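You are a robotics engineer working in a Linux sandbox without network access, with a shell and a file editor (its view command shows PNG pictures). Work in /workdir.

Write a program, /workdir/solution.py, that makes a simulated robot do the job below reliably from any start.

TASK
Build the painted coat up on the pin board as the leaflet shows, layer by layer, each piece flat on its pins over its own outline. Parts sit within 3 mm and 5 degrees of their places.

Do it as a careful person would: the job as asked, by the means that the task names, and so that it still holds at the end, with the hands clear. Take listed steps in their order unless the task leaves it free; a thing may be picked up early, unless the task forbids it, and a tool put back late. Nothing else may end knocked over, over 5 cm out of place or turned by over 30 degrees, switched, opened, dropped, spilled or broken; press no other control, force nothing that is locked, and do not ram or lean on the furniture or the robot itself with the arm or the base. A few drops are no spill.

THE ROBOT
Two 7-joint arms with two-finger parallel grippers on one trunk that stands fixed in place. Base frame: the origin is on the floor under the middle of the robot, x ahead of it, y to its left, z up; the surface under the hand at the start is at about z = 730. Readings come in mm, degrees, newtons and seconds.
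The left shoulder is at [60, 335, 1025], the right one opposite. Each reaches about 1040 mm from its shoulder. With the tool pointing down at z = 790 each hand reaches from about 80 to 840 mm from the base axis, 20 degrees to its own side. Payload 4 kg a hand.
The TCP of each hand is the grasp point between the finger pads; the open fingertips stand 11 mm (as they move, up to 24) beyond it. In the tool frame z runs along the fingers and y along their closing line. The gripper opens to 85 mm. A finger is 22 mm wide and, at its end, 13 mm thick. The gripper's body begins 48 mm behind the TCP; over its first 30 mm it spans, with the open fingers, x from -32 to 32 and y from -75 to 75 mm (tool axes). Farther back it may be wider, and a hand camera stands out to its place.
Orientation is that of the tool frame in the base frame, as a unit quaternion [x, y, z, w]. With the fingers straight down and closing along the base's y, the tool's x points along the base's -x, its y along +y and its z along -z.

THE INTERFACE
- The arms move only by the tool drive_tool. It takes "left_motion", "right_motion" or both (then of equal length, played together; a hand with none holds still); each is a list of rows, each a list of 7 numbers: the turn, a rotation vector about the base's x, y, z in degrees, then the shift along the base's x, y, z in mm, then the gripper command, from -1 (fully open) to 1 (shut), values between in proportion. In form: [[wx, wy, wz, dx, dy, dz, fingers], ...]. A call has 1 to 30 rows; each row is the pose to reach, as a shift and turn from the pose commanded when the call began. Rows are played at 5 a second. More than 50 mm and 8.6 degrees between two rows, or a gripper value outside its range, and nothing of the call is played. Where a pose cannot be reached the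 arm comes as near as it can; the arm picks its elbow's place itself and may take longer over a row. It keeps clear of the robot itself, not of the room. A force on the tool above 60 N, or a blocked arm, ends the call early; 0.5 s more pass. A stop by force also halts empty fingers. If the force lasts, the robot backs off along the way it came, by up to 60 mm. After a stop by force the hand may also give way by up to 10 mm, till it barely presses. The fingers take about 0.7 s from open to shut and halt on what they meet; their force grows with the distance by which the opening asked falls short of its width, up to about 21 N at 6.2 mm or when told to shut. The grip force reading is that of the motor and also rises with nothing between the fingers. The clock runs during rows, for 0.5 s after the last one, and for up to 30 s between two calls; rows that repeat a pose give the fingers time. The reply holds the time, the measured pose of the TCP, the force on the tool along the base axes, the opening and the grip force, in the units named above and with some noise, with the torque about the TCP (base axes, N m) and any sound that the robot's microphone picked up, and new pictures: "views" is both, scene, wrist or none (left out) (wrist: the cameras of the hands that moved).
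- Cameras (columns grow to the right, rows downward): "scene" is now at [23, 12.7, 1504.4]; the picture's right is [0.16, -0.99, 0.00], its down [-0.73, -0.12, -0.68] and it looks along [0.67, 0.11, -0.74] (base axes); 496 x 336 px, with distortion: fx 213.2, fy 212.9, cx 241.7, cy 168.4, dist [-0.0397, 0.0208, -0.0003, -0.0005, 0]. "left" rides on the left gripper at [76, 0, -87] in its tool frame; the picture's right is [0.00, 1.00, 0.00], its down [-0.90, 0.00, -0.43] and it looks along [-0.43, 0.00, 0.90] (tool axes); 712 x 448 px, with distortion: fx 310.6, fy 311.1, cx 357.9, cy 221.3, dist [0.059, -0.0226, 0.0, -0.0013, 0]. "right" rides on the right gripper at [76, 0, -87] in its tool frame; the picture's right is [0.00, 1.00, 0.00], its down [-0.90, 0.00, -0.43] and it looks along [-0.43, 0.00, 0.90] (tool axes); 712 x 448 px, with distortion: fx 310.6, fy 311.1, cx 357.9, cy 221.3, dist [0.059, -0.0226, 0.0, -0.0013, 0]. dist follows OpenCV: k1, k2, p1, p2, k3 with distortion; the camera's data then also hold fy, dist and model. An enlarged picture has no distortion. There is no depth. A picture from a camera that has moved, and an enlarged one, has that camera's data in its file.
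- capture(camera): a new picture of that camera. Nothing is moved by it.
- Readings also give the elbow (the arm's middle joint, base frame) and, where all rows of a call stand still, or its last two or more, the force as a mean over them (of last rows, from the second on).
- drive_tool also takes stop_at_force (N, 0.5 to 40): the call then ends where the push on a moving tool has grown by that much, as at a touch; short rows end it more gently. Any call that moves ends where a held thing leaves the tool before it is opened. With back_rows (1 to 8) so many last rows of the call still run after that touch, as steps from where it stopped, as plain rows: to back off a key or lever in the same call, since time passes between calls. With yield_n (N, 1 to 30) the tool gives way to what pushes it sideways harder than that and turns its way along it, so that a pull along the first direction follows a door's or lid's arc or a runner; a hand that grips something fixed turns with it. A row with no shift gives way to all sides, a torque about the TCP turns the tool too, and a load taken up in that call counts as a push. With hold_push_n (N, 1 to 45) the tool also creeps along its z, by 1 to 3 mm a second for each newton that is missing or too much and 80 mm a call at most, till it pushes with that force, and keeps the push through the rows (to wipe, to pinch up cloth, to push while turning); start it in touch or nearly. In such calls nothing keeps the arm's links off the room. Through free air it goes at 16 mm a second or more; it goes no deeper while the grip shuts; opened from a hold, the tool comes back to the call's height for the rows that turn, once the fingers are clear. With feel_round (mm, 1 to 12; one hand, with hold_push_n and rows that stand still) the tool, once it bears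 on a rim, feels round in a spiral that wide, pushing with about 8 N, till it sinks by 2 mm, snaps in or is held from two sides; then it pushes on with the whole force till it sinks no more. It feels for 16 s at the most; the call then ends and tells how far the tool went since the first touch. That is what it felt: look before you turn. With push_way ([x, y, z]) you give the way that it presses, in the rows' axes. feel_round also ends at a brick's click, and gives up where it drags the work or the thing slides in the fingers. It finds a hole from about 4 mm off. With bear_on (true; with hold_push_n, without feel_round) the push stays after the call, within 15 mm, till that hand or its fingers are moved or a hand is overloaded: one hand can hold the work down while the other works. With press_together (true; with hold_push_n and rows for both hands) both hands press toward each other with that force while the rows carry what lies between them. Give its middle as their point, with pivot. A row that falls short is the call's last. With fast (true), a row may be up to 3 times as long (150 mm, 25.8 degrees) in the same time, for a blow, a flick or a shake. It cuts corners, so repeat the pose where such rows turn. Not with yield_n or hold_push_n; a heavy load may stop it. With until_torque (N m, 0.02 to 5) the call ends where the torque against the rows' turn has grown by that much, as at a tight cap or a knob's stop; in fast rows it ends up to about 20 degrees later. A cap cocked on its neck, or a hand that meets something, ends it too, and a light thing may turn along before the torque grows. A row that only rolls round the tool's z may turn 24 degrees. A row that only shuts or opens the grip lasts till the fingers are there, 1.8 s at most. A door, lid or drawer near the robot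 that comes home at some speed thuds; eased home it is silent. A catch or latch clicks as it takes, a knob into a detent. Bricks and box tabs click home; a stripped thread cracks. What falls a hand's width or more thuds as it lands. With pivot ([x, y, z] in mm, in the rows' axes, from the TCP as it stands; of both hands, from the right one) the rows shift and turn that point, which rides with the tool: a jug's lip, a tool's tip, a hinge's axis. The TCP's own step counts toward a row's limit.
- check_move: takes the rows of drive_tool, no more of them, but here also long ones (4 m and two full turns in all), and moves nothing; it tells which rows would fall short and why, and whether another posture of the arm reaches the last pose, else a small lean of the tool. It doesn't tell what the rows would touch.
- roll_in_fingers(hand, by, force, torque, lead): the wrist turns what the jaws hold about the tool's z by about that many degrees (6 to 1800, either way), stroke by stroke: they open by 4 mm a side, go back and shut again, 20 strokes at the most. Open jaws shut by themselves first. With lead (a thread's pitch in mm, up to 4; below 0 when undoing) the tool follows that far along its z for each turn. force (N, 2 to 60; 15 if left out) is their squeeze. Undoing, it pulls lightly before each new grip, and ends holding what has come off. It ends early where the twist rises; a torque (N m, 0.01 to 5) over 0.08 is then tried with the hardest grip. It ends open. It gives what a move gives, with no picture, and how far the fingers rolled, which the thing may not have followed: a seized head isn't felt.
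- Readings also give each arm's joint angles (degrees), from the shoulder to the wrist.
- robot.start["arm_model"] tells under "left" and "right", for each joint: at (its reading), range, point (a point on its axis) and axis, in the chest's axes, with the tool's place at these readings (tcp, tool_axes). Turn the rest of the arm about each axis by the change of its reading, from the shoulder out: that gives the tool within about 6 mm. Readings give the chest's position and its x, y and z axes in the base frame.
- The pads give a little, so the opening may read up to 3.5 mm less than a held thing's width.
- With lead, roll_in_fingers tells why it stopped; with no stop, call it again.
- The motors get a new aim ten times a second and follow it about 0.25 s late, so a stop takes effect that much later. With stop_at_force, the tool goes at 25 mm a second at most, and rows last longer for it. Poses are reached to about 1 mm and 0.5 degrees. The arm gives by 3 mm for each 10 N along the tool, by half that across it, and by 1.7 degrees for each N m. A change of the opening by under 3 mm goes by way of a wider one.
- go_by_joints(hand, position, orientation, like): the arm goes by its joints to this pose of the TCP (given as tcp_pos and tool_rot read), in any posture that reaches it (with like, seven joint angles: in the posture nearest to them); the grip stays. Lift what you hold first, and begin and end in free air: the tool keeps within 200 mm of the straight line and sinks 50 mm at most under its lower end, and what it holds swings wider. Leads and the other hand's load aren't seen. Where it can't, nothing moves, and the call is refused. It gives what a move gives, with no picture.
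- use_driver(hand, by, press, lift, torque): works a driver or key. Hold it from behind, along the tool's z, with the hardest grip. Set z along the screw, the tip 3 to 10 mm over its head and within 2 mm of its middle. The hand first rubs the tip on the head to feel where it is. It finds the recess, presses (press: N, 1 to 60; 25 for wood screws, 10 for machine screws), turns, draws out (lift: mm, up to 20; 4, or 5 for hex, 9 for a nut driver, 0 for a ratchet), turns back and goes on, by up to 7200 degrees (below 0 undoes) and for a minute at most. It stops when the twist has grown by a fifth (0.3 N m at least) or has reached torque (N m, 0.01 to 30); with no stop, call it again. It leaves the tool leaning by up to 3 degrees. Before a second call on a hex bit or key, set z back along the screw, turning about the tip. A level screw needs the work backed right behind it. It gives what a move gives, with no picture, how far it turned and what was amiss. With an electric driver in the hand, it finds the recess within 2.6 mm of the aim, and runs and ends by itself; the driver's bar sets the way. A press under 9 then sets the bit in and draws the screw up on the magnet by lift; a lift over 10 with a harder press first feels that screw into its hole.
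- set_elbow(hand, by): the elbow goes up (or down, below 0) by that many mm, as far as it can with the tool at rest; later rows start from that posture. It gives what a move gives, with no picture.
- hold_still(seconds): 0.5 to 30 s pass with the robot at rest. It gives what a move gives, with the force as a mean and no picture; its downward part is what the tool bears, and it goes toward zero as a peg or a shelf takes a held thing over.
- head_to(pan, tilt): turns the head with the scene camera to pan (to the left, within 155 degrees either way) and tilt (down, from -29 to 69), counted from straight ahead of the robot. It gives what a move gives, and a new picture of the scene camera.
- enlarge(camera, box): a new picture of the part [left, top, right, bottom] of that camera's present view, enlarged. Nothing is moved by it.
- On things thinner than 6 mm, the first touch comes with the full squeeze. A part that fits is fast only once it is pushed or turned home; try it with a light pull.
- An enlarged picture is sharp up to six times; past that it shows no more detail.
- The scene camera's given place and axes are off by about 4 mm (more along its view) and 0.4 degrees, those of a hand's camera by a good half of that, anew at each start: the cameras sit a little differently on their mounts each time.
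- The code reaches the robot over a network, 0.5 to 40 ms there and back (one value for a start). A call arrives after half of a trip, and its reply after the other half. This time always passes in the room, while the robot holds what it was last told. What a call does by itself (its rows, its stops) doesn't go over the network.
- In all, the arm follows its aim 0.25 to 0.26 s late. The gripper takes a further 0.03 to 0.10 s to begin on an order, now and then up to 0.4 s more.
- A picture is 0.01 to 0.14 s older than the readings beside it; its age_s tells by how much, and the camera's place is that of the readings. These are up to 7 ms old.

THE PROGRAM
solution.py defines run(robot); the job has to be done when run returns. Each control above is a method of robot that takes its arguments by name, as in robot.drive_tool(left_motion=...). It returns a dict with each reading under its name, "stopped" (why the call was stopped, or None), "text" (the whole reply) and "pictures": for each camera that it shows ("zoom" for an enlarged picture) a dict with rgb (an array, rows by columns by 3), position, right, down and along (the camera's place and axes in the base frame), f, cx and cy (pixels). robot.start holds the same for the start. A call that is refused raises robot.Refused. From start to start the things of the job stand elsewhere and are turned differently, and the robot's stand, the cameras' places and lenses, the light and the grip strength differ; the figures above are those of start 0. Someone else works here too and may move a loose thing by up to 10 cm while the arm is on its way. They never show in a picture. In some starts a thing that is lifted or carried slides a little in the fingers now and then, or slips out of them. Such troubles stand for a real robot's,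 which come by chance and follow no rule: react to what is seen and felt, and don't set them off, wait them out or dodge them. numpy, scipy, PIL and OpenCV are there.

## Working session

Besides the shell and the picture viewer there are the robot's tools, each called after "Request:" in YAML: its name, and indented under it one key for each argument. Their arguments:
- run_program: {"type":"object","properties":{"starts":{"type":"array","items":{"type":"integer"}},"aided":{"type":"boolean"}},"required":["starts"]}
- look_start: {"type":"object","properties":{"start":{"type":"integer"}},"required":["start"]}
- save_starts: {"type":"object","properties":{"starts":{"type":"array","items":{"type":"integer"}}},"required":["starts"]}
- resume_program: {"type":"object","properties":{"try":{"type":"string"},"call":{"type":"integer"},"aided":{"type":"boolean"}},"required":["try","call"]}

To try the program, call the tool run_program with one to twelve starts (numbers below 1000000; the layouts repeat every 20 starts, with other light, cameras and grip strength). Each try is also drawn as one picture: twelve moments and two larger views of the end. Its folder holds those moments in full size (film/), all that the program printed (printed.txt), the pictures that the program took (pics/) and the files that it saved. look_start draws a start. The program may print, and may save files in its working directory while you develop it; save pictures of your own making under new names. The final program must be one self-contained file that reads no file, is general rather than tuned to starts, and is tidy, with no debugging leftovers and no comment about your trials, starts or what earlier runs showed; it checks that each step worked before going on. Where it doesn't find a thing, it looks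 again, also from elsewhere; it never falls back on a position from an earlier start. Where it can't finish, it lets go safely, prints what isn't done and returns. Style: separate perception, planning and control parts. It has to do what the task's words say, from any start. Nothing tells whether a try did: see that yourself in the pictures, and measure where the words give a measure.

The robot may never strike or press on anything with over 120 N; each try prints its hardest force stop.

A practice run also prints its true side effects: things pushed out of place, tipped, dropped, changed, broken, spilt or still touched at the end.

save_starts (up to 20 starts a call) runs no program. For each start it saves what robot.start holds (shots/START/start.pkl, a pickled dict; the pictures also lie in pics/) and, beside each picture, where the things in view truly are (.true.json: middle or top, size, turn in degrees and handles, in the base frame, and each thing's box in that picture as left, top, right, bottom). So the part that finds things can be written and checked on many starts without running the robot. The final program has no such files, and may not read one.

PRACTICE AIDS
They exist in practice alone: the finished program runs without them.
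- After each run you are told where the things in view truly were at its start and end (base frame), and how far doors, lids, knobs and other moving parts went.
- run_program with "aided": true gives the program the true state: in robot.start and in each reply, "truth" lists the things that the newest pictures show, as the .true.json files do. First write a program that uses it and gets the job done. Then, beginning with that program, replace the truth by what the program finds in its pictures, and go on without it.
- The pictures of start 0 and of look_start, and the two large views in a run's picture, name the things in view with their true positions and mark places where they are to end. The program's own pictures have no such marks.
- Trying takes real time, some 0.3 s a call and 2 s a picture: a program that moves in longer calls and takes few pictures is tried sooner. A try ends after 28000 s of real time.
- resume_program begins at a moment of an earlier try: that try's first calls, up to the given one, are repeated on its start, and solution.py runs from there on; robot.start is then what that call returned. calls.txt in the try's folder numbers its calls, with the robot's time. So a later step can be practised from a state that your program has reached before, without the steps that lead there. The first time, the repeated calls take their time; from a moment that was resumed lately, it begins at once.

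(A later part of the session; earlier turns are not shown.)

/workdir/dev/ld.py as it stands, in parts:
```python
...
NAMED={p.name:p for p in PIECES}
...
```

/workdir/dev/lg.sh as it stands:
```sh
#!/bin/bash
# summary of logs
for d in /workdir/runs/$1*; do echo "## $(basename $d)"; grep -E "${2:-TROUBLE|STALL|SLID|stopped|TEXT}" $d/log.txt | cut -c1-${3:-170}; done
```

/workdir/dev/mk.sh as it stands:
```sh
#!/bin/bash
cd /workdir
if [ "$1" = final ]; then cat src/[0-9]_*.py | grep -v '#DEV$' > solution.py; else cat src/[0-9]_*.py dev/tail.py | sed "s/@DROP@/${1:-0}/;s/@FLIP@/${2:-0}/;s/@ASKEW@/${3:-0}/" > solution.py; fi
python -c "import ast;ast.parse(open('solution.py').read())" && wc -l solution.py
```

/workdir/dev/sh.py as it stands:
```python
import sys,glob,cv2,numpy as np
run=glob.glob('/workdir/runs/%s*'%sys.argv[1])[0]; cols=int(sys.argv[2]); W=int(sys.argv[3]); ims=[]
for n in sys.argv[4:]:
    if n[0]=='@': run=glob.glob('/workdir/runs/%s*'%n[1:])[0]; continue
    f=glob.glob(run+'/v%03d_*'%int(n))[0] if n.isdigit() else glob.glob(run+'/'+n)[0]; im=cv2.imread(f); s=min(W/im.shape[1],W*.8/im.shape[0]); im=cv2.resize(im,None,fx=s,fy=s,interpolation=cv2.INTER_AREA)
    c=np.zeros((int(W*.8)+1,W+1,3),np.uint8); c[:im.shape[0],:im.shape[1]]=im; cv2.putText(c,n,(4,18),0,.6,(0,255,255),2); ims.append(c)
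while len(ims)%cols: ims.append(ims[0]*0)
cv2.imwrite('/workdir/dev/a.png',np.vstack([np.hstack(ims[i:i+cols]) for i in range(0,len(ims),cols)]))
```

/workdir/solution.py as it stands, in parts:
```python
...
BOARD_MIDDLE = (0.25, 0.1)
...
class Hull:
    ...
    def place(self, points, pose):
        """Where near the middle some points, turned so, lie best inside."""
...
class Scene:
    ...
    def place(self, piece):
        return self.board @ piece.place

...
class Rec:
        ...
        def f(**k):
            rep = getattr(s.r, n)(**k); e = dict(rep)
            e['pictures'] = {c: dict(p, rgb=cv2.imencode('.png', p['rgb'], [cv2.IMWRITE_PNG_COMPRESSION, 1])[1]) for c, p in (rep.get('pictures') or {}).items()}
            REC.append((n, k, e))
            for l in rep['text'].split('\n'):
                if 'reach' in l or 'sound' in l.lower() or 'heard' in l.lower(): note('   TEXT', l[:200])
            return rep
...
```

```bash
cd /workdir; dev/mk.sh final; for s in 112 113 115 116 117; do echo "#### $s"; grep -B9 -A6 -E "TROUBLE.*(finger met|missed)" runs/041_start$s/log.txt | grep -E "measure|TROUBLE|stopped|grasp|gripped" | cut -c1-190; done; echo; dev/lg.sh 041 "SLID|pressed|FORGOT|lay_down|drag|untangled|TEXT" 170
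```

```text
2197 solution.py
#### 112
[80]    measure #14 right sleeve q 0.90 seen 1.00 [465.03 209.45 746.16] tilt 0.0
[80] grasp left 45.22 5.0 1.77 [407.59 -18.36 761.08 198.47   0.01  -0.02] [577.98 -43.7  773.1  223.86  -0.     0.  ]
[82]    measure #15 right sleeve q 0.89 seen 1.00 [465.12 209.52 746.15] tilt 0.0
[87]    at grasp [-0.51 -0.4  -0.18  0.12 -0.15 -0.22] 55.4
[88]    gripped 45.22 35.8
[89] TROUBLE right sleeve the fingers missed it 
[93]    measure #16 right sleeve q 0.94 seen 1.00 [529.72 205.94 746.14] tilt 0.1
[93] grasp left 45.95 5.0 2.01 [453.06 -16.95 761.   195.79  -0.03   0.04] [565.02 -44.98 772.99 223.64  -0.     0.  ]
#### 113
[88]    measure #19 underlayer q 0.88 seen 1.00 [362.7   70.04 746.52] tilt 0.0
[88] grasp right 44.42 5.0 1.14 [527.28  50.12 761.58 125.31  -0.01  -0.03] [440.37  37.01 782.61 138.38   0.     0.  ]
[90]    measure #20 underlayer q 0.90 seen 1.00 [362.62  70.21 746.52] tilt 0.1
[93] stopped stopped in row 9 (right hand): the force on the tool changed by as much as was asked; the  [-0.1, -0.6, -0.1] [398.4  69.5 766.8]
[93] TROUBLE underlayer a finger met something beside it 
[97]    measure #21 underlayer q 0.93 seen 0.82 [415.74  77.89 746.53] tilt 0.0
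[97] grasp right 44.42 5.0 1.8 [568.43  46.46 761.59 308.31  -0.03   0.  ] [440.71  36.97 782.61 318.42  -0.    -0.  ]
#### 115
[65]    measure #10 right sleeve q 0.95 seen 0.62 [610.49 262.11 746.19] tilt 0.0
[65] grasp left 45.22 5.0 2.63 [570.07  -6.5  761.13 205.06  -0.01  -0.01] [583.61 -36.71 773.13  36.7    0.    -0.  ]
[67]    measure #11 right sleeve q 0.93 seen 1.00 [610.19 261.33 746.19] tilt 0.1
[74]    at grasp [-0.37  0.16  1.39 -0.07 -0.18  0.02] 55.2
[75]    gripped 45.22 35.3
[76] TROUBLE right sleeve the fingers missed it 
[80]    measure #12 right sleeve q 0.95 seen 1.00 [525.56 295.53 746.2 ] tilt 0.0
[80] grasp left 45.91 5.0 2.84 [495.51  -3.1  761.03 201.67  -0.02  -0.  ] [572.37 -37.54 773.03  37.52   0.    -0.  ]
#### 116
[129]    measure #28 bodice q 0.93 seen 1.00 [ 542.76 -338.86  749.24] tilt 2.2
[129] grasp right 39.28 5.0 2.8 [509.45   1.4  766.13  68.1    1.68  -1.49] [544.07  31.71 792.81 277.4   -0.    -0.  ]
[131]    measure #29 bodice q 0.93 seen 1.00 [ 542.08 -338.31  747.1 ] tilt 0.0
[138] stopped stopped in row 9 (right hand): the force on the tool changed by as much as was asked; the  [0.7, 0.0, 1.1] [ 569.2 -322.9  767.9]
[138] TROUBLE bodice a finger met something beside it 
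[142]    measure #30 bodice q 0.92 seen 1.00 [ 575.32 -294.8   747.1 ] tilt 0.0
#### 117
[183]    measure #46 chestnut skirt panel q 0.92 seen 1.00 [ 427.1  -161.43  745.61] tilt 0.0
[183] grasp right 37.38 5.0 0.6 [407.91  25.32 761.55 156.53  -0.01  -0.03] [443.78  49.89 791.56 117.98   0.     0.  ]
[185]    measure #47 chestnut skirt panel q 0.94 seen 1.00 [ 427.05 -161.36  745.65] tilt 0.0
[189] stopped stopped in row 8 (right hand): the force on the tool changed by as much as was asked; the  [-0.7, 0.6, 1.6] [ 428.6 -160.2  768.1]
[189] TROUBLE chestnut skirt panel a finger met something beside it 
[193]    measure #48 chestnut skirt panel q 0.94 seen 1.00 [ 483.04 -185.66  745.6 ] tilt 0.0
[193] grasp right 36.99 5.0 2.0 [461.81  18.98 761.58 161.02  -0.     0.02] [449.58  48.55 791.6  119.33   0.     0.  ]

## 041_start110
[43]    in_hand #4 left sleeve q 0.90 seen 0.65 [448.54  70.88 809.82] tilt 3.0 [-1.92  0.29 -2.76  0.08  2.97  0.51] 44.7 SLID
[239]    in_hand #58 brown skirt panel q 0.75 seen 0.82 [390.57   8.27 804.41] tilt 5.5 [-0.02 -0.63 -8.37  1.25  5.14 -0.9 ] 34.1 SLID
## 041_start111
[81]    in_hand #13 right sleeve q 0.85 seen 0.78 [ 494.51 -161.83  811.76] tilt 2.6 [-1.55  0.03 -1.44  0.02  2.58  0.47] 44.5 SLID
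## 041_start112
[59]    in_hand #8 left sleeve q 0.87 seen 0.84 [500.76  21.99 809.67] tilt 4.0 [-1.01 -0.38 -3.58  0.15  3.77 -0.31] 43.8 SLID
[129]    in_hand #28 underlayer q 0.75 seen 0.61 [475.44 -18.9  813.32] tilt 0.5 [-0.52 -0.11 -0.1   0.09 -0.41  0.1 ] 44.9 SLID
[133]    in_hand #30 underlayer q 0.75 seen 0.60 [474.61 -19.5  798.18] tilt 0.5 [-0.02  0.06 -0.03  0.22  0.06 -0.06] 44.9 SLID
[262]    in_hand #67 brown skirt panel q 0.75 seen 0.82 [439.8  -39.15 809.13] tilt 4.0 [-1.4  -0.38 -4.   -0.32  3.65 -0.23] 34.1 SLID
[266]    in_hand #69 brown skirt panel q 0.75 seen 0.81 [440.74 -39.36 799.94] tilt 0.2 [-0.58  0.02  0.66  0.02  0.2  -0.04] 34.1 SLID
[314]    in_hand #84 belt ties q 0.99 seen 0.75 [ 385.34 -379.72  745.06] tilt 23.3 [-0.48 -0.19  1.24 -5.18  1.82 -0.1 ] 63.0 SLID
[315] lay_down [ 465.65 -145.32  737.18] [454.76  24.45 765.92  65.53   2.31  -1.05] slant 15.0 drop -0.0
## 041_start113
[192]    FORGOT brown skirt panel False
[299]    in_hand #79 belt ties q 0.92 seen 0.85 [362.19 -56.23 815.6 ] tilt 1.2 [ 0.45  0.1   1.55  0.07 -1.46  0.28] 8.5 SLID
## 041_start114
[103]    in_hand #22 underlayer q 0.75 seen 0.66 [377.01  31.54 813.65] tilt 0.2 [-0.21  0.4  -0.02  0.02 -0.01  0.03] 44.9 SLID
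[107]    in_hand #24 underlayer q 0.75 seen 0.66 [375.94  30.21 798.89] tilt 0.3 [ 0.23  0.07  0.24  0.11 -0.1   0.02] 44.9 SLID
[297] lay_down [389.42 -94.6  736.8 ] [409.81  34.69 757.59 235.71  -0.02   0.16] slant 0.0 drop -0.0
## 041_start115
[217]    FORGOT brown skirt panel False
[266]    in_hand #62 brown skirt panel q 0.75 seen 0.66 [492.31  11.95 812.89] tilt 0.4 [ 0.01  0.9   0.32 -0.03  0.35 -0.29] 34.0 SLID
[270]    in_hand #64 brown skirt panel q 0.75 seen 0.70 [491.59  10.97 798.91] tilt 0.1 [-0.1  -0.51  0.12 -0.04  0.13  0.18] 34.0 SLID
## 041_start116
[41]    in_hand #3 left sleeve q 0.97 seen 0.70 [522.04 347.17 745.85] tilt 4.9 [-0.2   0.35  0.34  0.94  0.01  1.83] 44.2 SLID
[154]    in_hand #35 bodice q 0.97 seen 0.51 [521.24 -16.58 812.63] tilt 2.4 [-0.78  1.25 -0.09 -2.02 -1.45 -0.37] 39.2 SLID
[220]    in_hand #56 chestnut skirt panel q 0.87 seen 0.81 [ 386.28 -407.89  744.09] tilt 5.5 [-1.45  0.53  0.99 -0.1  -0.38  0.1 ] 36.7 SLID
## 041_start117
[41]    in_hand #3 left sleeve q 0.92 seen 0.69 [402.61 337.39 744.95] tilt 7.1 [ 0.33  0.21  0.28  0.82 -0.44  0.6 ] 43.9 SLID
[291] lay_down [515.85 -19.6  736.62] [550.6   34.88 762.16 145.09  -3.04  -4.38] slant 40.0 drop 0.0
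## 041_start118
[227]    in_hand #57 brown skirt panel q 0.91 seen 0.57 [ 336.01 -358.1   743.77] tilt 4.0 [-0.06  0.37  1.14 -0.82 -0.69  0.3 ] 33.9 SLID
[230]    in_hand #58 brown skirt panel q 0.71 seen 0.58 [339.22   9.98 810.54] tilt 2.5 [-1.67 -0.32 -2.58 -0.55  2.42 -0.56] 33.9 SLID
## 041_start119
[161]    in_hand #37 bodice q 0.83 seen 0.81 [522.19 -17.92 815.35] tilt 3.8 [-0.15 -1.07  1.2   2.93  2.42  1.48] 39.3 SLID
[165]    in_hand #39 bodice q 0.86 seen 0.84 [521.1  -16.43 788.79] tilt 2.6 [-1.27  1.95 -1.1  -1.88 -1.63 -0.99] 39.3 SLID
```

```bash
cd /workdir; dev/mk.sh final; md5sum solution.py; cp solution.py bak/042_final.py; cp -r src bak/src_042; grep -n -E "DEV|note\(|show\(|open\(|pickle|truth|traceback" solution.py; awk 'length>100' solution.py | wc -l; diff bak/038_final.py solution.py
```

```text
2197 solution.py
d1b52f30be5d68a63661adf4a7d79e49  solution.py
1202:def is_open(pinch, poses, obstacles):
1217:    blocked = {id(pinch) for pinch in pinches(face) if not is_open(pinch, poses, obstacles)}
0
788,789c788,792
<     near, far = (fit_outline([view], face.outline, guess, (*wide, 3.0, 2.0, 1.4, 1.0, 1.0),
<                              SLIDING, anchor, tool[:3, :3]) for wide in ((), (9.0, 7.0, 5.0)))
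---
>     spans = (9.0, 7.0, 5.0, 3.0, 2.0, 1.4, 1.0, 1.0)
>     slid = fit_outline([view], face.outline, guess, spans[2:6], STEADY).pose
>     far, *fits = (fit_outline([view], face.outline, start, spans[first:], SLIDING, anchor,
>                               tool[:3, :3]) for start, first in ((guess, 0), (guess, 3), (slid, 5)))
>     near = max(fits, key=quality)
```

Request:
run_program:
  starts: [120,121,122,123,124,125,126,127,128,129]

```text
start 120: the program ran to its end; ended at 552 s after 336 calls; force stops 0; side effects: none; picture: runs/042_start120/film.png
truly, at the start (base frame, mm): left olive sleeve middle [457.0, 379.0, 742.0], turned -45.0 degrees; right olive sleeve middle [520.0, 257.0, 742.0], turned -90.0 degrees; olive underlayer middle [520.0, 171.0, 742.0], turned -90.0 degrees; chestnut checked skirt panel middle [525.0, -90.0, 742.0], turned -91.0 degrees; brown checked skirt panel middle [624.0, -335.0, 741.0], turned 160.0 degrees; chestnut bodice middle [435.0, -359.0, 734.0], turned 162.0 degrees; violet collar middle [383.0, 17.0, 742.0], turned 77.0 degrees; cream belt ties middle [647.0, -103.0, 742.0], turned -40.0 degrees; cream belt middle [693.0, -181.0, 742.0], turned -86.0 degrees; pin board middle [530.0, 30.0, 763.0], turned -90.0 degrees; coat work mat middle [540.0, 30.0, 734.0], turned -90.0 degrees; coat leaflet middle [834.0, 1.0, 863.0], turned -92.0 degrees
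truly, at the end (base frame, mm): left olive sleeve middle [552.0, 72.0, 754.0], turned -90.0 degrees; right olive sleeve middle [551.0, -14.0, 754.0], turned -90.0 degrees; olive underlayer middle [534.0, 32.0, 763.0], turned -90.0 degrees; chestnut checked skirt panel middle [497.0, 54.0, 772.0], turned -90.0 degrees; brown checked skirt panel middle [497.0, 10.0, 772.0], turned -90.0 degrees; chestnut bodice middle [571.0, 32.0, 772.0], turned -90.0 degrees; violet collar middle [618.0, 22.0, 772.0], turned -90.0 degrees; cream belt ties middle [504.0, 43.0, 781.0], turned -90.0 degrees; cream belt middle [556.0, 31.0, 781.0], turned -90.0 degrees
brown skirt panel: the fingers missed it
The coat is built.

start 121: the program ran to its end; ended at 530 s after 328 calls; force stops 0; side effects: none; picture: runs/042_start121/film.png
truly, at the start (base frame, mm): left olive sleeve middle [503.0, 370.0, 734.0], turned -93.0 degrees; right olive sleeve middle [400.0, 241.0, 742.0], turned -163.0 degrees; olive underlayer middle [470.0, 121.0, 742.0], turned -90.0 degrees; chestnut checked skirt panel middle [430.0, -155.0, 742.0], turned -90.0 degrees; brown checked skirt panel middle [412.0, -315.0, 742.0], turned -175.0 degrees; chestnut bodice middle [549.0, -170.0, 742.0], turned -94.0 degrees; violet collar middle [643.0, -343.0, 742.0], turned 77.0 degrees; cream belt ties middle [473.0, -405.0, 739.0], turned 9.0 degrees; cream belt middle [536.0, -343.0, 742.0], turned -36.0 degrees; pin board middle [480.0, -20.0, 763.0], turned -90.0 degrees; coat work mat middle [490.0, -20.0, 734.0], turned -90.0 degrees; coat leaflet middle [780.0, 22.0, 863.0], turned -88.0 degrees
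truly, at the end (base frame, mm): left olive sleeve middle [502.0, 23.0, 754.0], turned -90.0 degrees; right olive sleeve middle [501.0, -64.0, 754.0], turned -90.0 degrees; olive underlayer middle [484.0, -18.0, 763.0], turned -90.0 degrees; chestnut checked skirt panel middle [447.0, 5.0, 772.0], turned -90.0 degrees; brown checked skirt panel middle [447.0, -41.0, 772.0], turned -90.0 degrees; chestnut bodice middle [521.0, -18.0, 772.0], turned -90.0 degrees; violet collar middle [567.0, -28.0, 772.0], turned -90.0 degrees; cream belt ties middle [454.0, -6.0, 781.0], turned -90.0 degrees; cream belt middle [506.0, -19.0, 781.0], turned -90.0 degrees
chestnut skirt panel: the fingers missed it
The coat is built.

start 122: the program ran to its end; ended at 564 s after 316 calls; force stops 0; side effects: none; picture: runs/042_start122/film.png
truly, at the start (base frame, mm): left olive sleeve middle [413.0, 327.0, 742.0], turned -70.0 degrees; right olive sleeve middle [480.0, 470.0, 738.0], turned 67.0 degrees; olive underlayer middle [429.0, 218.0, 742.0], turned 81.0 degrees; chestnut checked skirt panel middle [484.0, -215.0, 742.0], turned -86.0 degrees; brown checked skirt panel middle [430.0, -132.0, 742.0], turned -90.0 degrees; chestnut bodice middle [624.0, -130.0, 742.0], turned -80.0 degrees; violet collar middle [342.0, -264.0, 742.0], turned 167.0 degrees; cream belt ties middle [425.0, -344.0, 734.0], turned -5.0 degrees; cream belt middle [508.0, -309.0, 734.0], turned -174.0 degrees; pin board middle [480.0, 80.0, 763.0], turned -90.0 degrees; coat work mat middle [490.0, 80.0, 734.0], turned -90.0 degrees; coat leaflet middle [795.0, 54.0, 863.0], turned -88.0 degrees
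truly, at the end (base frame, mm): left olive sleeve middle [502.0, 124.0, 754.0], turned -90.0 degrees; right olive sleeve middle [502.0, 37.0, 754.0], turned -90.0 degrees; olive underlayer middle [484.0, 82.0, 763.0], turned -90.0 degrees; chestnut checked skirt panel middle [447.0, 105.0, 772.0], turned -90.0 degrees; brown checked skirt panel middle [447.0, 60.0, 772.0], turned -90.0 degrees; chestnut bodice middle [521.0, 82.0, 772.0], turned -90.0 degrees; violet collar middle [568.0, 73.0, 772.0], turned -90.0 degrees; cream belt ties middle [454.0, 94.0, 781.0], turned -90.0 degrees; cream belt middle [506.0, 81.0, 781.0], turned -90.0 degrees
The coat is built.

start 123: the program ran to its end; ended at 532 s after 320 calls; force stops 0; side effects: none; picture: runs/042_start123/film.png
truly, at the start (base frame, mm): left olive sleeve middle [549.0, 335.0, 742.0], turned 35.0 degrees; right olive sleeve middle [570.0, 207.0, 742.0], turned -90.0 degrees; olive underlayer middle [639.0, 136.0, 742.0], turned 89.0 degrees; chestnut checked skirt panel middle [530.0, -155.0, 742.0], turned -90.0 degrees; brown checked skirt panel middle [461.0, -336.0, 742.0], turned -14.0 degrees; chestnut bodice middle [689.0, -349.0, 742.0], turned 162.0 degrees; violet collar middle [703.0, -265.0, 742.0], turned -19.0 degrees; cream belt ties middle [557.0, -391.0, 740.0], turned 14.0 degrees; cream belt middle [739.0, -141.0, 742.0], turned 102.0 degrees; pin board middle [580.0, -20.0, 763.0], turned -90.0 degrees; coat work mat middle [590.0, -20.0, 734.0], turned -90.0 degrees
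truly, at the end (base frame, mm): left olive sleeve middle [602.0, 23.0, 754.0], turned -90.0 degrees; right olive sleeve middle [602.0, -63.0, 754.0], turned -90.0 degrees; olive underlayer middle [584.0, -17.0, 763.0], turned -90.0 degrees; chestnut checked skirt panel middle [547.0, 4.0, 772.0], turned -90.0 degrees; brown checked skirt panel middle [547.0, -40.0, 772.0], turned -90.0 degrees; chestnut bodice middle [621.0, -18.0, 772.0], turned -91.0 degrees; violet collar middle [668.0, -27.0, 772.0], turned -90.0 degrees; cream belt ties middle [554.0, -7.0, 781.0], turned -90.0 degrees; cream belt middle [605.0, -20.0, 781.0], turned -90.0 degrees
The coat is built.

start 124: the program ran to its end; ended at 548 s after 332 calls; force stops 0; side effects: none; picture: runs/042_start124/film.png
truly, at the start (base frame, mm): left olive sleeve middle [431.0, 219.0, 742.0], turned 39.0 degrees; right olive sleeve middle [420.0, 107.0, 742.0], turned -90.0 degrees; olive underlayer middle [420.0, 21.0, 742.0], turned -90.0 degrees; chestnut checked skirt panel middle [380.0, -255.0, 742.0], turned -90.0 degrees; brown checked skirt panel middle [380.0, -332.0, 742.0], turned -90.0 degrees; chestnut bodice middle [472.0, -499.0, 739.0], turned 93.0 degrees; violet collar middle [436.0, -416.0, 742.0], turned -171.0 degrees; cream belt ties middle [544.0, -266.0, 742.0], turned 146.0 degrees; cream belt middle [597.0, -406.0, 742.0], turned 121.0 degrees; pin board middle [430.0, -120.0, 763.0], turned -90.0 degrees; coat work mat middle [440.0, -120.0, 734.0], turned -90.0 degrees
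truly, at the end (base frame, mm): left olive sleeve middle [452.0, -77.0, 754.0], turned -90.0 degrees; right olive sleeve middle [452.0, -163.0, 754.0], turned -90.0 degrees; olive underlayer middle [434.0, -118.0, 763.0], turned -90.0 degrees; chestnut checked skirt panel middle [397.0, -96.0, 772.0], turned -90.0 degrees; brown checked skirt panel middle [397.0, -141.0, 772.0], turned -90.0 degrees; chestnut bodice middle [471.0, -119.0, 772.0], turned -90.0 degrees; violet collar middle [518.0, -127.0, 772.0], turned -90.0 degrees; cream belt ties middle [404.0, -107.0, 781.0], turned -90.0 degrees; cream belt middle [456.0, -119.0, 781.0], turned -90.0 degrees; pan tray leaflet middle [806.0, 590.0, 1123.0], turned 90.0 degrees
collar: the fingers missed it
The coat is built.

start 125: the program ran to its end; ended at 605 s after 352 calls; force stops 0; side effects: none; picture: runs/042_start125/film.png
truly, at the start (base frame, mm): left olive sleeve middle [367.0, 399.0, 741.0], turned 23.0 degrees; right olive sleeve middle [523.0, 285.0, 742.0], turned 56.0 degrees; olive underlayer middle [420.0, 171.0, 742.0], turned -90.0 degrees; chestnut checked skirt panel middle [401.0, -86.0, 742.0], turned -91.0 degrees; brown checked skirt panel middle [291.0, -326.0, 742.0], turned -174.0 degrees; chestnut bodice middle [525.0, -230.0, 742.0], turned -90.0 degrees; violet collar middle [471.0, -216.0, 742.0], turned -103.0 degrees; cream belt ties middle [436.0, -301.0, 742.0], turned 80.0 degrees; cream belt middle [616.0, -266.0, 741.0], turned -41.0 degrees; pin board middle [430.0, 30.0, 763.0], turned -90.0 degrees; coat work mat middle [440.0, 30.0, 734.0], turned -90.0 degrees; coat leaflet middle [759.0, 71.0, 863.0], turned -88.0 degrees
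truly, at the end (base frame, mm): left olive sleeve middle [451.0, 73.0, 754.0], turned -90.0 degrees; right olive sleeve middle [451.0, -14.0, 754.0], turned -90.0 degrees; olive underlayer middle [434.0, 32.0, 763.0], turned -90.0 degrees; chestnut checked skirt panel middle [397.0, 55.0, 772.0], turned -90.0 degrees; brown checked skirt panel middle [397.0, 10.0, 772.0], turned -90.0 degrees; chestnut bodice middle [471.0, 31.0, 772.0], turned -90.0 degrees; violet collar middle [517.0, 22.0, 772.0], turned -90.0 degrees; cream belt ties middle [404.0, 43.0, 781.0], turned -90.0 degrees; cream belt middle [456.0, 30.0, 781.0], turned -90.0 degrees
The coat is built.

start 126: the program ran to its end; ended at 538 s after 320 calls; force stops 0; side effects: none; picture: runs/042_start126/film.png
truly, at the start (base frame, mm): left olive sleeve middle [392.0, 426.0, 742.0], turned 144.0 degrees; right olive sleeve middle [537.0, 342.0, 742.0], turned -104.0 degrees; olive underlayer middle [507.0, 231.0, 742.0], turned 94.0 degrees; chestnut checked skirt panel middle [380.0, -55.0, 742.0], turned -90.0 degrees; brown checked skirt panel middle [380.0, -132.0, 742.0], turned -90.0 degrees; chestnut bodice middle [609.0, -203.0, 742.0], turned 7.0 degrees; violet collar middle [544.0, -264.0, 742.0], turned 31.0 degrees; cream belt ties middle [437.0, -261.0, 742.0], turned -113.0 degrees; cream belt middle [576.0, 1.0, 742.0], turned 119.0 degrees; pin board middle [430.0, 80.0, 763.0], turned -90.0 degrees; coat work mat middle [440.0, 80.0, 734.0], turned -90.0 degrees; coat leaflet middle [763.0, 68.0, 863.0], turned -81.0 degrees
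truly, at the end (base frame, mm): left olive sleeve middle [452.0, 122.0, 754.0], turned -90.0 degrees; right olive sleeve middle [451.0, 36.0, 754.0], turned -90.0 degrees; olive underlayer middle [434.0, 81.0, 763.0], turned -90.0 degrees; chestnut checked skirt panel middle [397.0, 104.0, 772.0], turned -90.0 degrees; brown checked skirt panel middle [397.0, 59.0, 772.0], turned -90.0 degrees; chestnut bodice middle [471.0, 82.0, 772.0], turned -90.0 degrees; violet collar middle [517.0, 72.0, 772.0], turned -90.0 degrees; cream belt ties middle [404.0, 93.0, 781.0], turned -90.0 degrees; cream belt middle [456.0, 80.0, 781.0], turned -90.0 degrees
The coat is built.

start 127: the program ran to its end; ended at 540 s after 312 calls; force stops 0; side effects: none; picture: runs/042_start127/film.png
truly, at the start (base frame, mm): left olive sleeve middle [455.0, 336.0, 742.0], turned -32.0 degrees; right olive sleeve middle [430.0, 204.0, 742.0], turned 94.0 degrees; olive underlayer middle [470.0, 121.0, 742.0], turned -90.0 degrees; chestnut checked skirt panel middle [461.0, -213.0, 742.0], turned 103.0 degrees; brown checked skirt panel middle [442.0, -292.0, 742.0], turned 93.0 degrees; chestnut bodice middle [670.0, -287.0, 741.0], turned -151.0 degrees; violet collar middle [330.0, -71.0, 742.0], turned -61.0 degrees; cream belt ties middle [516.0, -435.0, 734.0], turned 116.0 degrees; cream belt middle [337.0, -303.0, 742.0], turned -68.0 degrees; pin board middle [480.0, -20.0, 763.0], turned -90.0 degrees; coat work mat middle [490.0, -20.0, 734.0], turned -90.0 degrees; coat leaflet middle [789.0, 18.0, 863.0], turned -88.0 degrees
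truly, at the end (base frame, mm): left olive sleeve middle [502.0, 23.0, 754.0], turned -90.0 degrees; right olive sleeve middle [501.0, -64.0, 754.0], turned -90.0 degrees; olive underlayer middle [484.0, -18.0, 763.0], turned -90.0 degrees; chestnut checked skirt panel middle [446.0, 5.0, 772.0], turned -90.0 degrees; brown checked skirt panel middle [446.0, -41.0, 772.0], turned -90.0 degrees; chestnut bodice middle [521.0, -19.0, 772.0], turned -90.0 degrees; violet collar middle [567.0, -28.0, 772.0], turned -90.0 degrees; cream belt ties middle [453.0, -7.0, 781.0], turned -91.0 degrees; cream belt middle [506.0, -19.0, 781.0], turned -90.0 degrees
The coat is built.

start 128: the program ran to its end; ended at 592 s after 357 calls; force stops 0; side effects: none; picture: runs/042_start128/film.png
truly, at the start (base frame, mm): left olive sleeve middle [415.0, 232.0, 742.0], turned 11.0 degrees; right olive sleeve middle [420.0, 107.0, 742.0], turned -90.0 degrees; olive underlayer middle [420.0, 21.0, 742.0], turned -90.0 degrees; chestnut checked skirt panel middle [469.0, -295.0, 742.0], turned -120.0 degrees; brown checked skirt panel middle [563.0, -416.0, 742.0], turned 68.0 degrees; chestnut bodice middle [579.0, -197.0, 742.0], turned -90.0 degrees; violet collar middle [373.0, -346.0, 742.0], turned -106.0 degrees; cream belt ties middle [362.0, -477.0, 741.0], turned -41.0 degrees; cream belt middle [329.0, -254.0, 742.0], turned -68.0 degrees; coat leaflet middle [749.0, -124.0, 863.0], turned -98.0 degrees; pin board middle [430.0, -120.0, 763.0], turned -90.0 degrees; coat work mat middle [440.0, -120.0, 734.0], turned -90.0 degrees
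truly, at the end (base frame, mm): left olive sleeve middle [451.0, -78.0, 754.0], turned -90.0 degrees; right olive sleeve middle [450.0, -165.0, 754.0], turned -90.0 degrees; olive underlayer middle [434.0, -119.0, 763.0], turned -90.0 degrees; chestnut checked skirt panel middle [396.0, -97.0, 772.0], turned -90.0 degrees; brown checked skirt panel middle [396.0, -142.0, 772.0], turned -90.0 degrees; chestnut bodice middle [471.0, -120.0, 772.0], turned -90.0 degrees; violet collar middle [517.0, -129.0, 772.0], turned -90.0 degrees; cream belt ties middle [403.0, -108.0, 781.0], turned -90.0 degrees; cream belt middle [455.0, -121.0, 781.0], turned -90.0 degrees; pan tray leaflet middle [806.0, 590.0, 1123.0], turned 90.0 degrees
left sleeve: it slipped out of the fingers
chestnut skirt panel: it slipped out of the fingers
The coat is built.

start 129: the program ran to its end; ended at 513 s after 305 calls; force stops 0; side effects: none; picture: runs/042_start129/film.png
truly, at the start (base frame, mm): left olive sleeve middle [331.0, 455.0, 740.0], turned -54.0 degrees; right olive sleeve middle [370.0, 307.0, 742.0], turned -90.0 degrees; olive underlayer middle [370.0, 221.0, 742.0], turned -90.0 degrees; chestnut checked skirt panel middle [330.0, -55.0, 742.0], turned -90.0 degrees; brown checked skirt panel middle [330.0, -132.0, 742.0], turned -90.0 degrees; chestnut bodice middle [545.0, -182.0, 742.0], turned 16.0 degrees; violet collar middle [504.0, -87.0, 742.0], turned -114.0 degrees; cream belt ties middle [462.0, -324.0, 734.0], turned -155.0 degrees; cream belt middle [353.0, -264.0, 742.0], turned -35.0 degrees; coat leaflet middle [709.0, 165.0, 863.0], turned -98.0 degrees; pin board middle [380.0, 80.0, 763.0], turned -90.0 degrees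; coat work mat middle [390.0, 80.0, 734.0], turned -90.0 degrees
truly, at the end (base frame, mm): left olive sleeve middle [402.0, 123.0, 754.0], turned -90.0 degrees; right olive sleeve middle [402.0, 36.0, 754.0], turned -90.0 degrees; olive underlayer middle [384.0, 82.0, 763.0], turned -90.0 degrees; chestnut checked skirt panel middle [347.0, 104.0, 772.0], turned -90.0 degrees; brown checked skirt panel middle [347.0, 59.0, 772.0], turned -90.0 degrees; chestnut bodice middle [421.0, 81.0, 772.0], turned -90.0 degrees; violet collar middle [468.0, 72.0, 772.0], turned -90.0 degrees; cream belt ties middle [354.0, 93.0, 781.0], turned -90.0 degrees; cream belt middle [406.0, 81.0, 781.0], turned -90.0 degrees
The coat is built.
```

```bash
cd /workdir/dev; cat > fin.py <<'E'
from ld import *
import json
names=['left sleeve','right sleeve','underlayer','chestnut skirt panel','brown skirt panel','bodice','collar','belt ties','belt']
E={120:((530,30),[552,72,551,-14,534,32,497,54,497,10,571,32,618,22,504,43,556,31]),
121:((480,-20),[502,23,501,-64,484,-18,447,5,447,-41,521,-18,567,-28,454,-6,506,-19]),
122:((480,80),[502,124,502,37,484,82,447,105,447,60,521,82,568,73,454,94,506,81]),
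123:((580,-20),[602,23,602,-63,584,-17,547,4,547,-40,621,-18,668,-27,554,-7,605,-20]),
124:((430,-120),[452,-77,452,-163,434,-118,397,-96,397,-141,471,-119,518,-127,404,-107,456,-119]),
125:((430,30),[451,73,451,-14,434,32,397,55,397,10,471,31,517,22,404,43,456,30]),
126:((430,80),[452,122,451,36,434,81,397,104,397,59,471,82,517,72,404,93,456,80]),
127:((480,-20),[502,23,501,-64,484,-18,446,5,446,-41,521,-19,567,-28,453,-7,506,-19]),
128:((430,-120),[451,-78,450,-165,434,-119,396,-97,396,-142,471,-120,517,-129,403,-108,455,-121]),
129:((380,80),[402,123,402,36,384,82,347,104,347,59,421,81,468,72,354,93,406,81])}
nom=[]
for n in names:
    p=NAMED[n]; c=(p.polygon.min(0)+p.polygon.max(0))/2+p.place[:2,3]-BOARD_MIDDLE; nom.append((c[1],-c[0]))
for s,(b,e) in E.items():
    d=np.reshape(e,(-1,2))-b-np.array(nom); print(s,'max off %.1f mm'%norm(d,axis=1).max(),'mean shift',d.mean(0))
for s in (120,121,124):
    w=sorted(f for f in os.listdir('/workdir/runs/042_start%d/pics'%s) if f.endswith('png') and 'zoom' not in f); print(s,w)
E
python fin.py; md5sum ../solution.py
```

```text
120 max off 1.2 mm mean shift [0.52 0.05]
121 max off 1.2 mm mean shift [0.41 0.27]
122 max off 1.2 mm mean shift [0.64 0.72]
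123 max off 1.2 mm mean shift [0.52 0.38]
124 max off 1.2 mm mean shift [0.64 0.16]
125 max off 1.2 mm mean shift [0.3  0.05]
126 max off 1.2 mm mean shift [ 0.41 -0.28]
127 max off 1.2 mm mean shift [0.08 0.05]
128 max off 1.6 mm mean shift [-0.25 -1.17]
129 max off 1.2 mm mean shift [ 0.64 -0.06]
120 ['000_left.png', '000_right.png', '000_scene.png', '009_scene.png', '043_left.png', '080_left.png', '111_left.png', '151_right.png', '183_left.png', '225_right.png', '260_right.png', '272_right.png', '304_right.png', '334_right.png']
121 ['000_left.png', '000_right.png', '000_scene.png', '009_scene.png', '042_left.png', '075_left.png', '109_left.png', '143_right.png', '182_right.png', '214_right.png', '226_right.png', '261_right.png', '293_right.png', '322_right.png']
124 ['000_left.png', '000_right.png', '000_scene.png', '008_scene.png', '042_left.png', '082_right.png', '114_right.png', '154_right.png', '187_right.png', '203_right.png', '237_right.png', '267_right.png', '299_right.png', '329_right.png']
d1b52f30be5d68a63661adf4a7d79e49  ../solution.py
```

View /workdir/runs/042_start128/film.png

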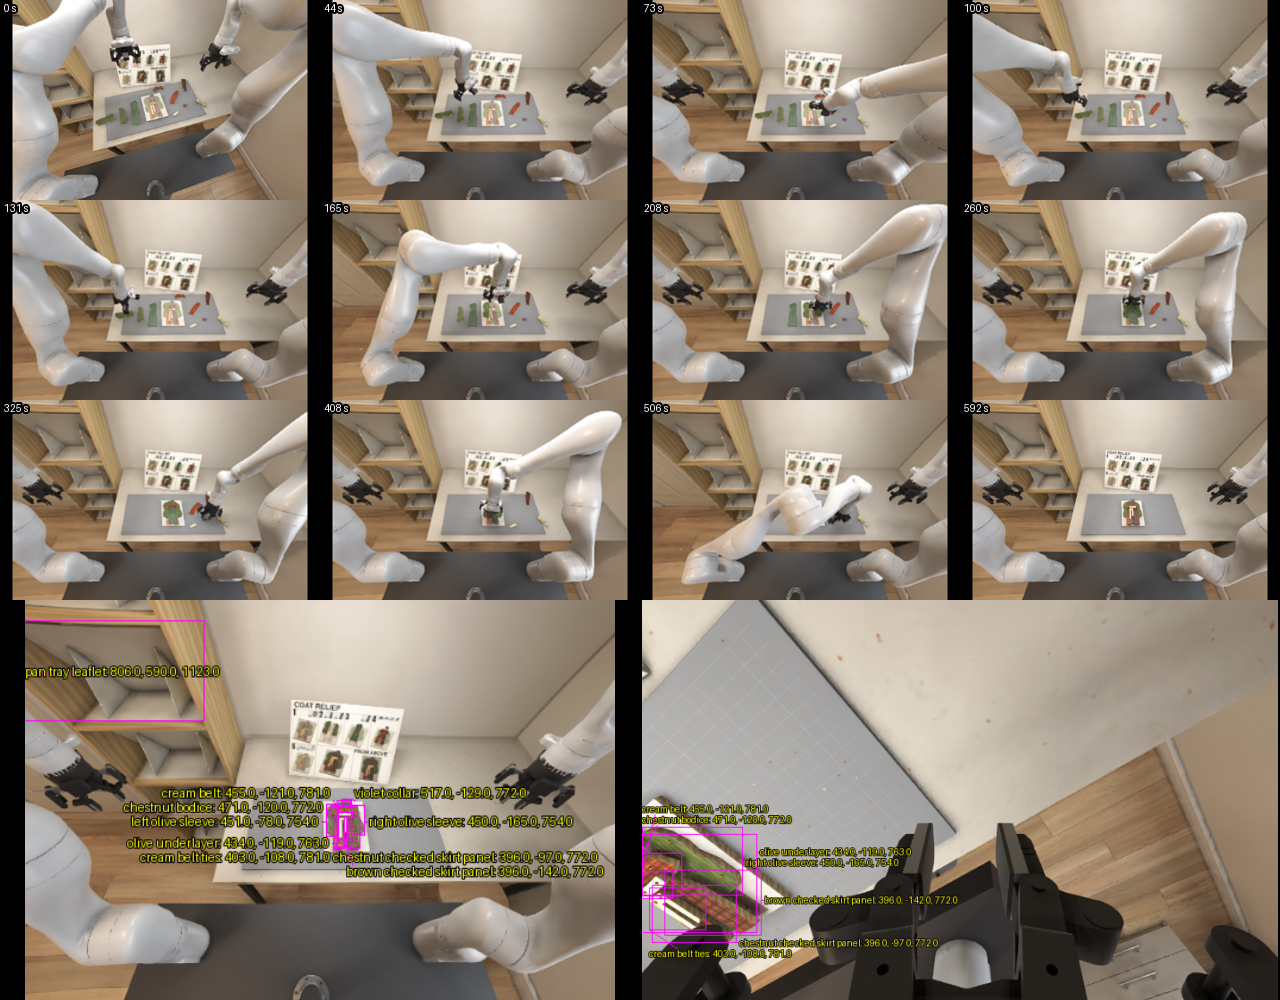

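```bash
cd /workdir/dev; python sh.py 042_start120 2 560 pics/260_right.png pics/272_right.png @042_start121 pics/214_right.png pics/226_right.png @042_start124 pics/187_right.png pics/203_right.png
```

```text
(no output)
```

View /workdir/dev/a.png

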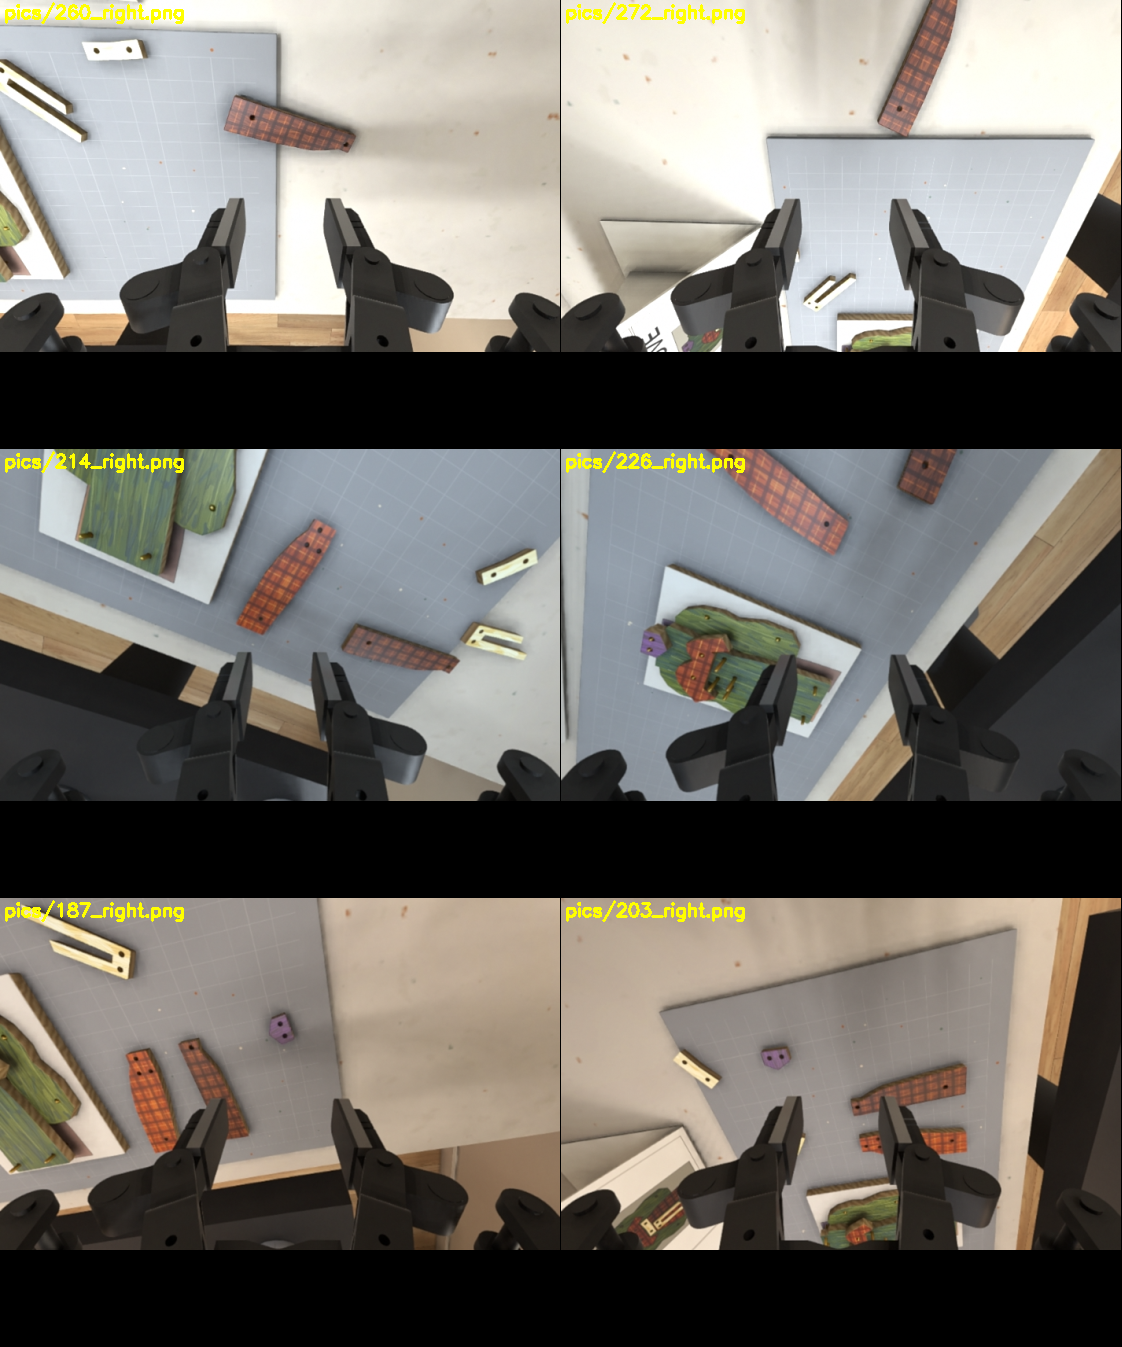

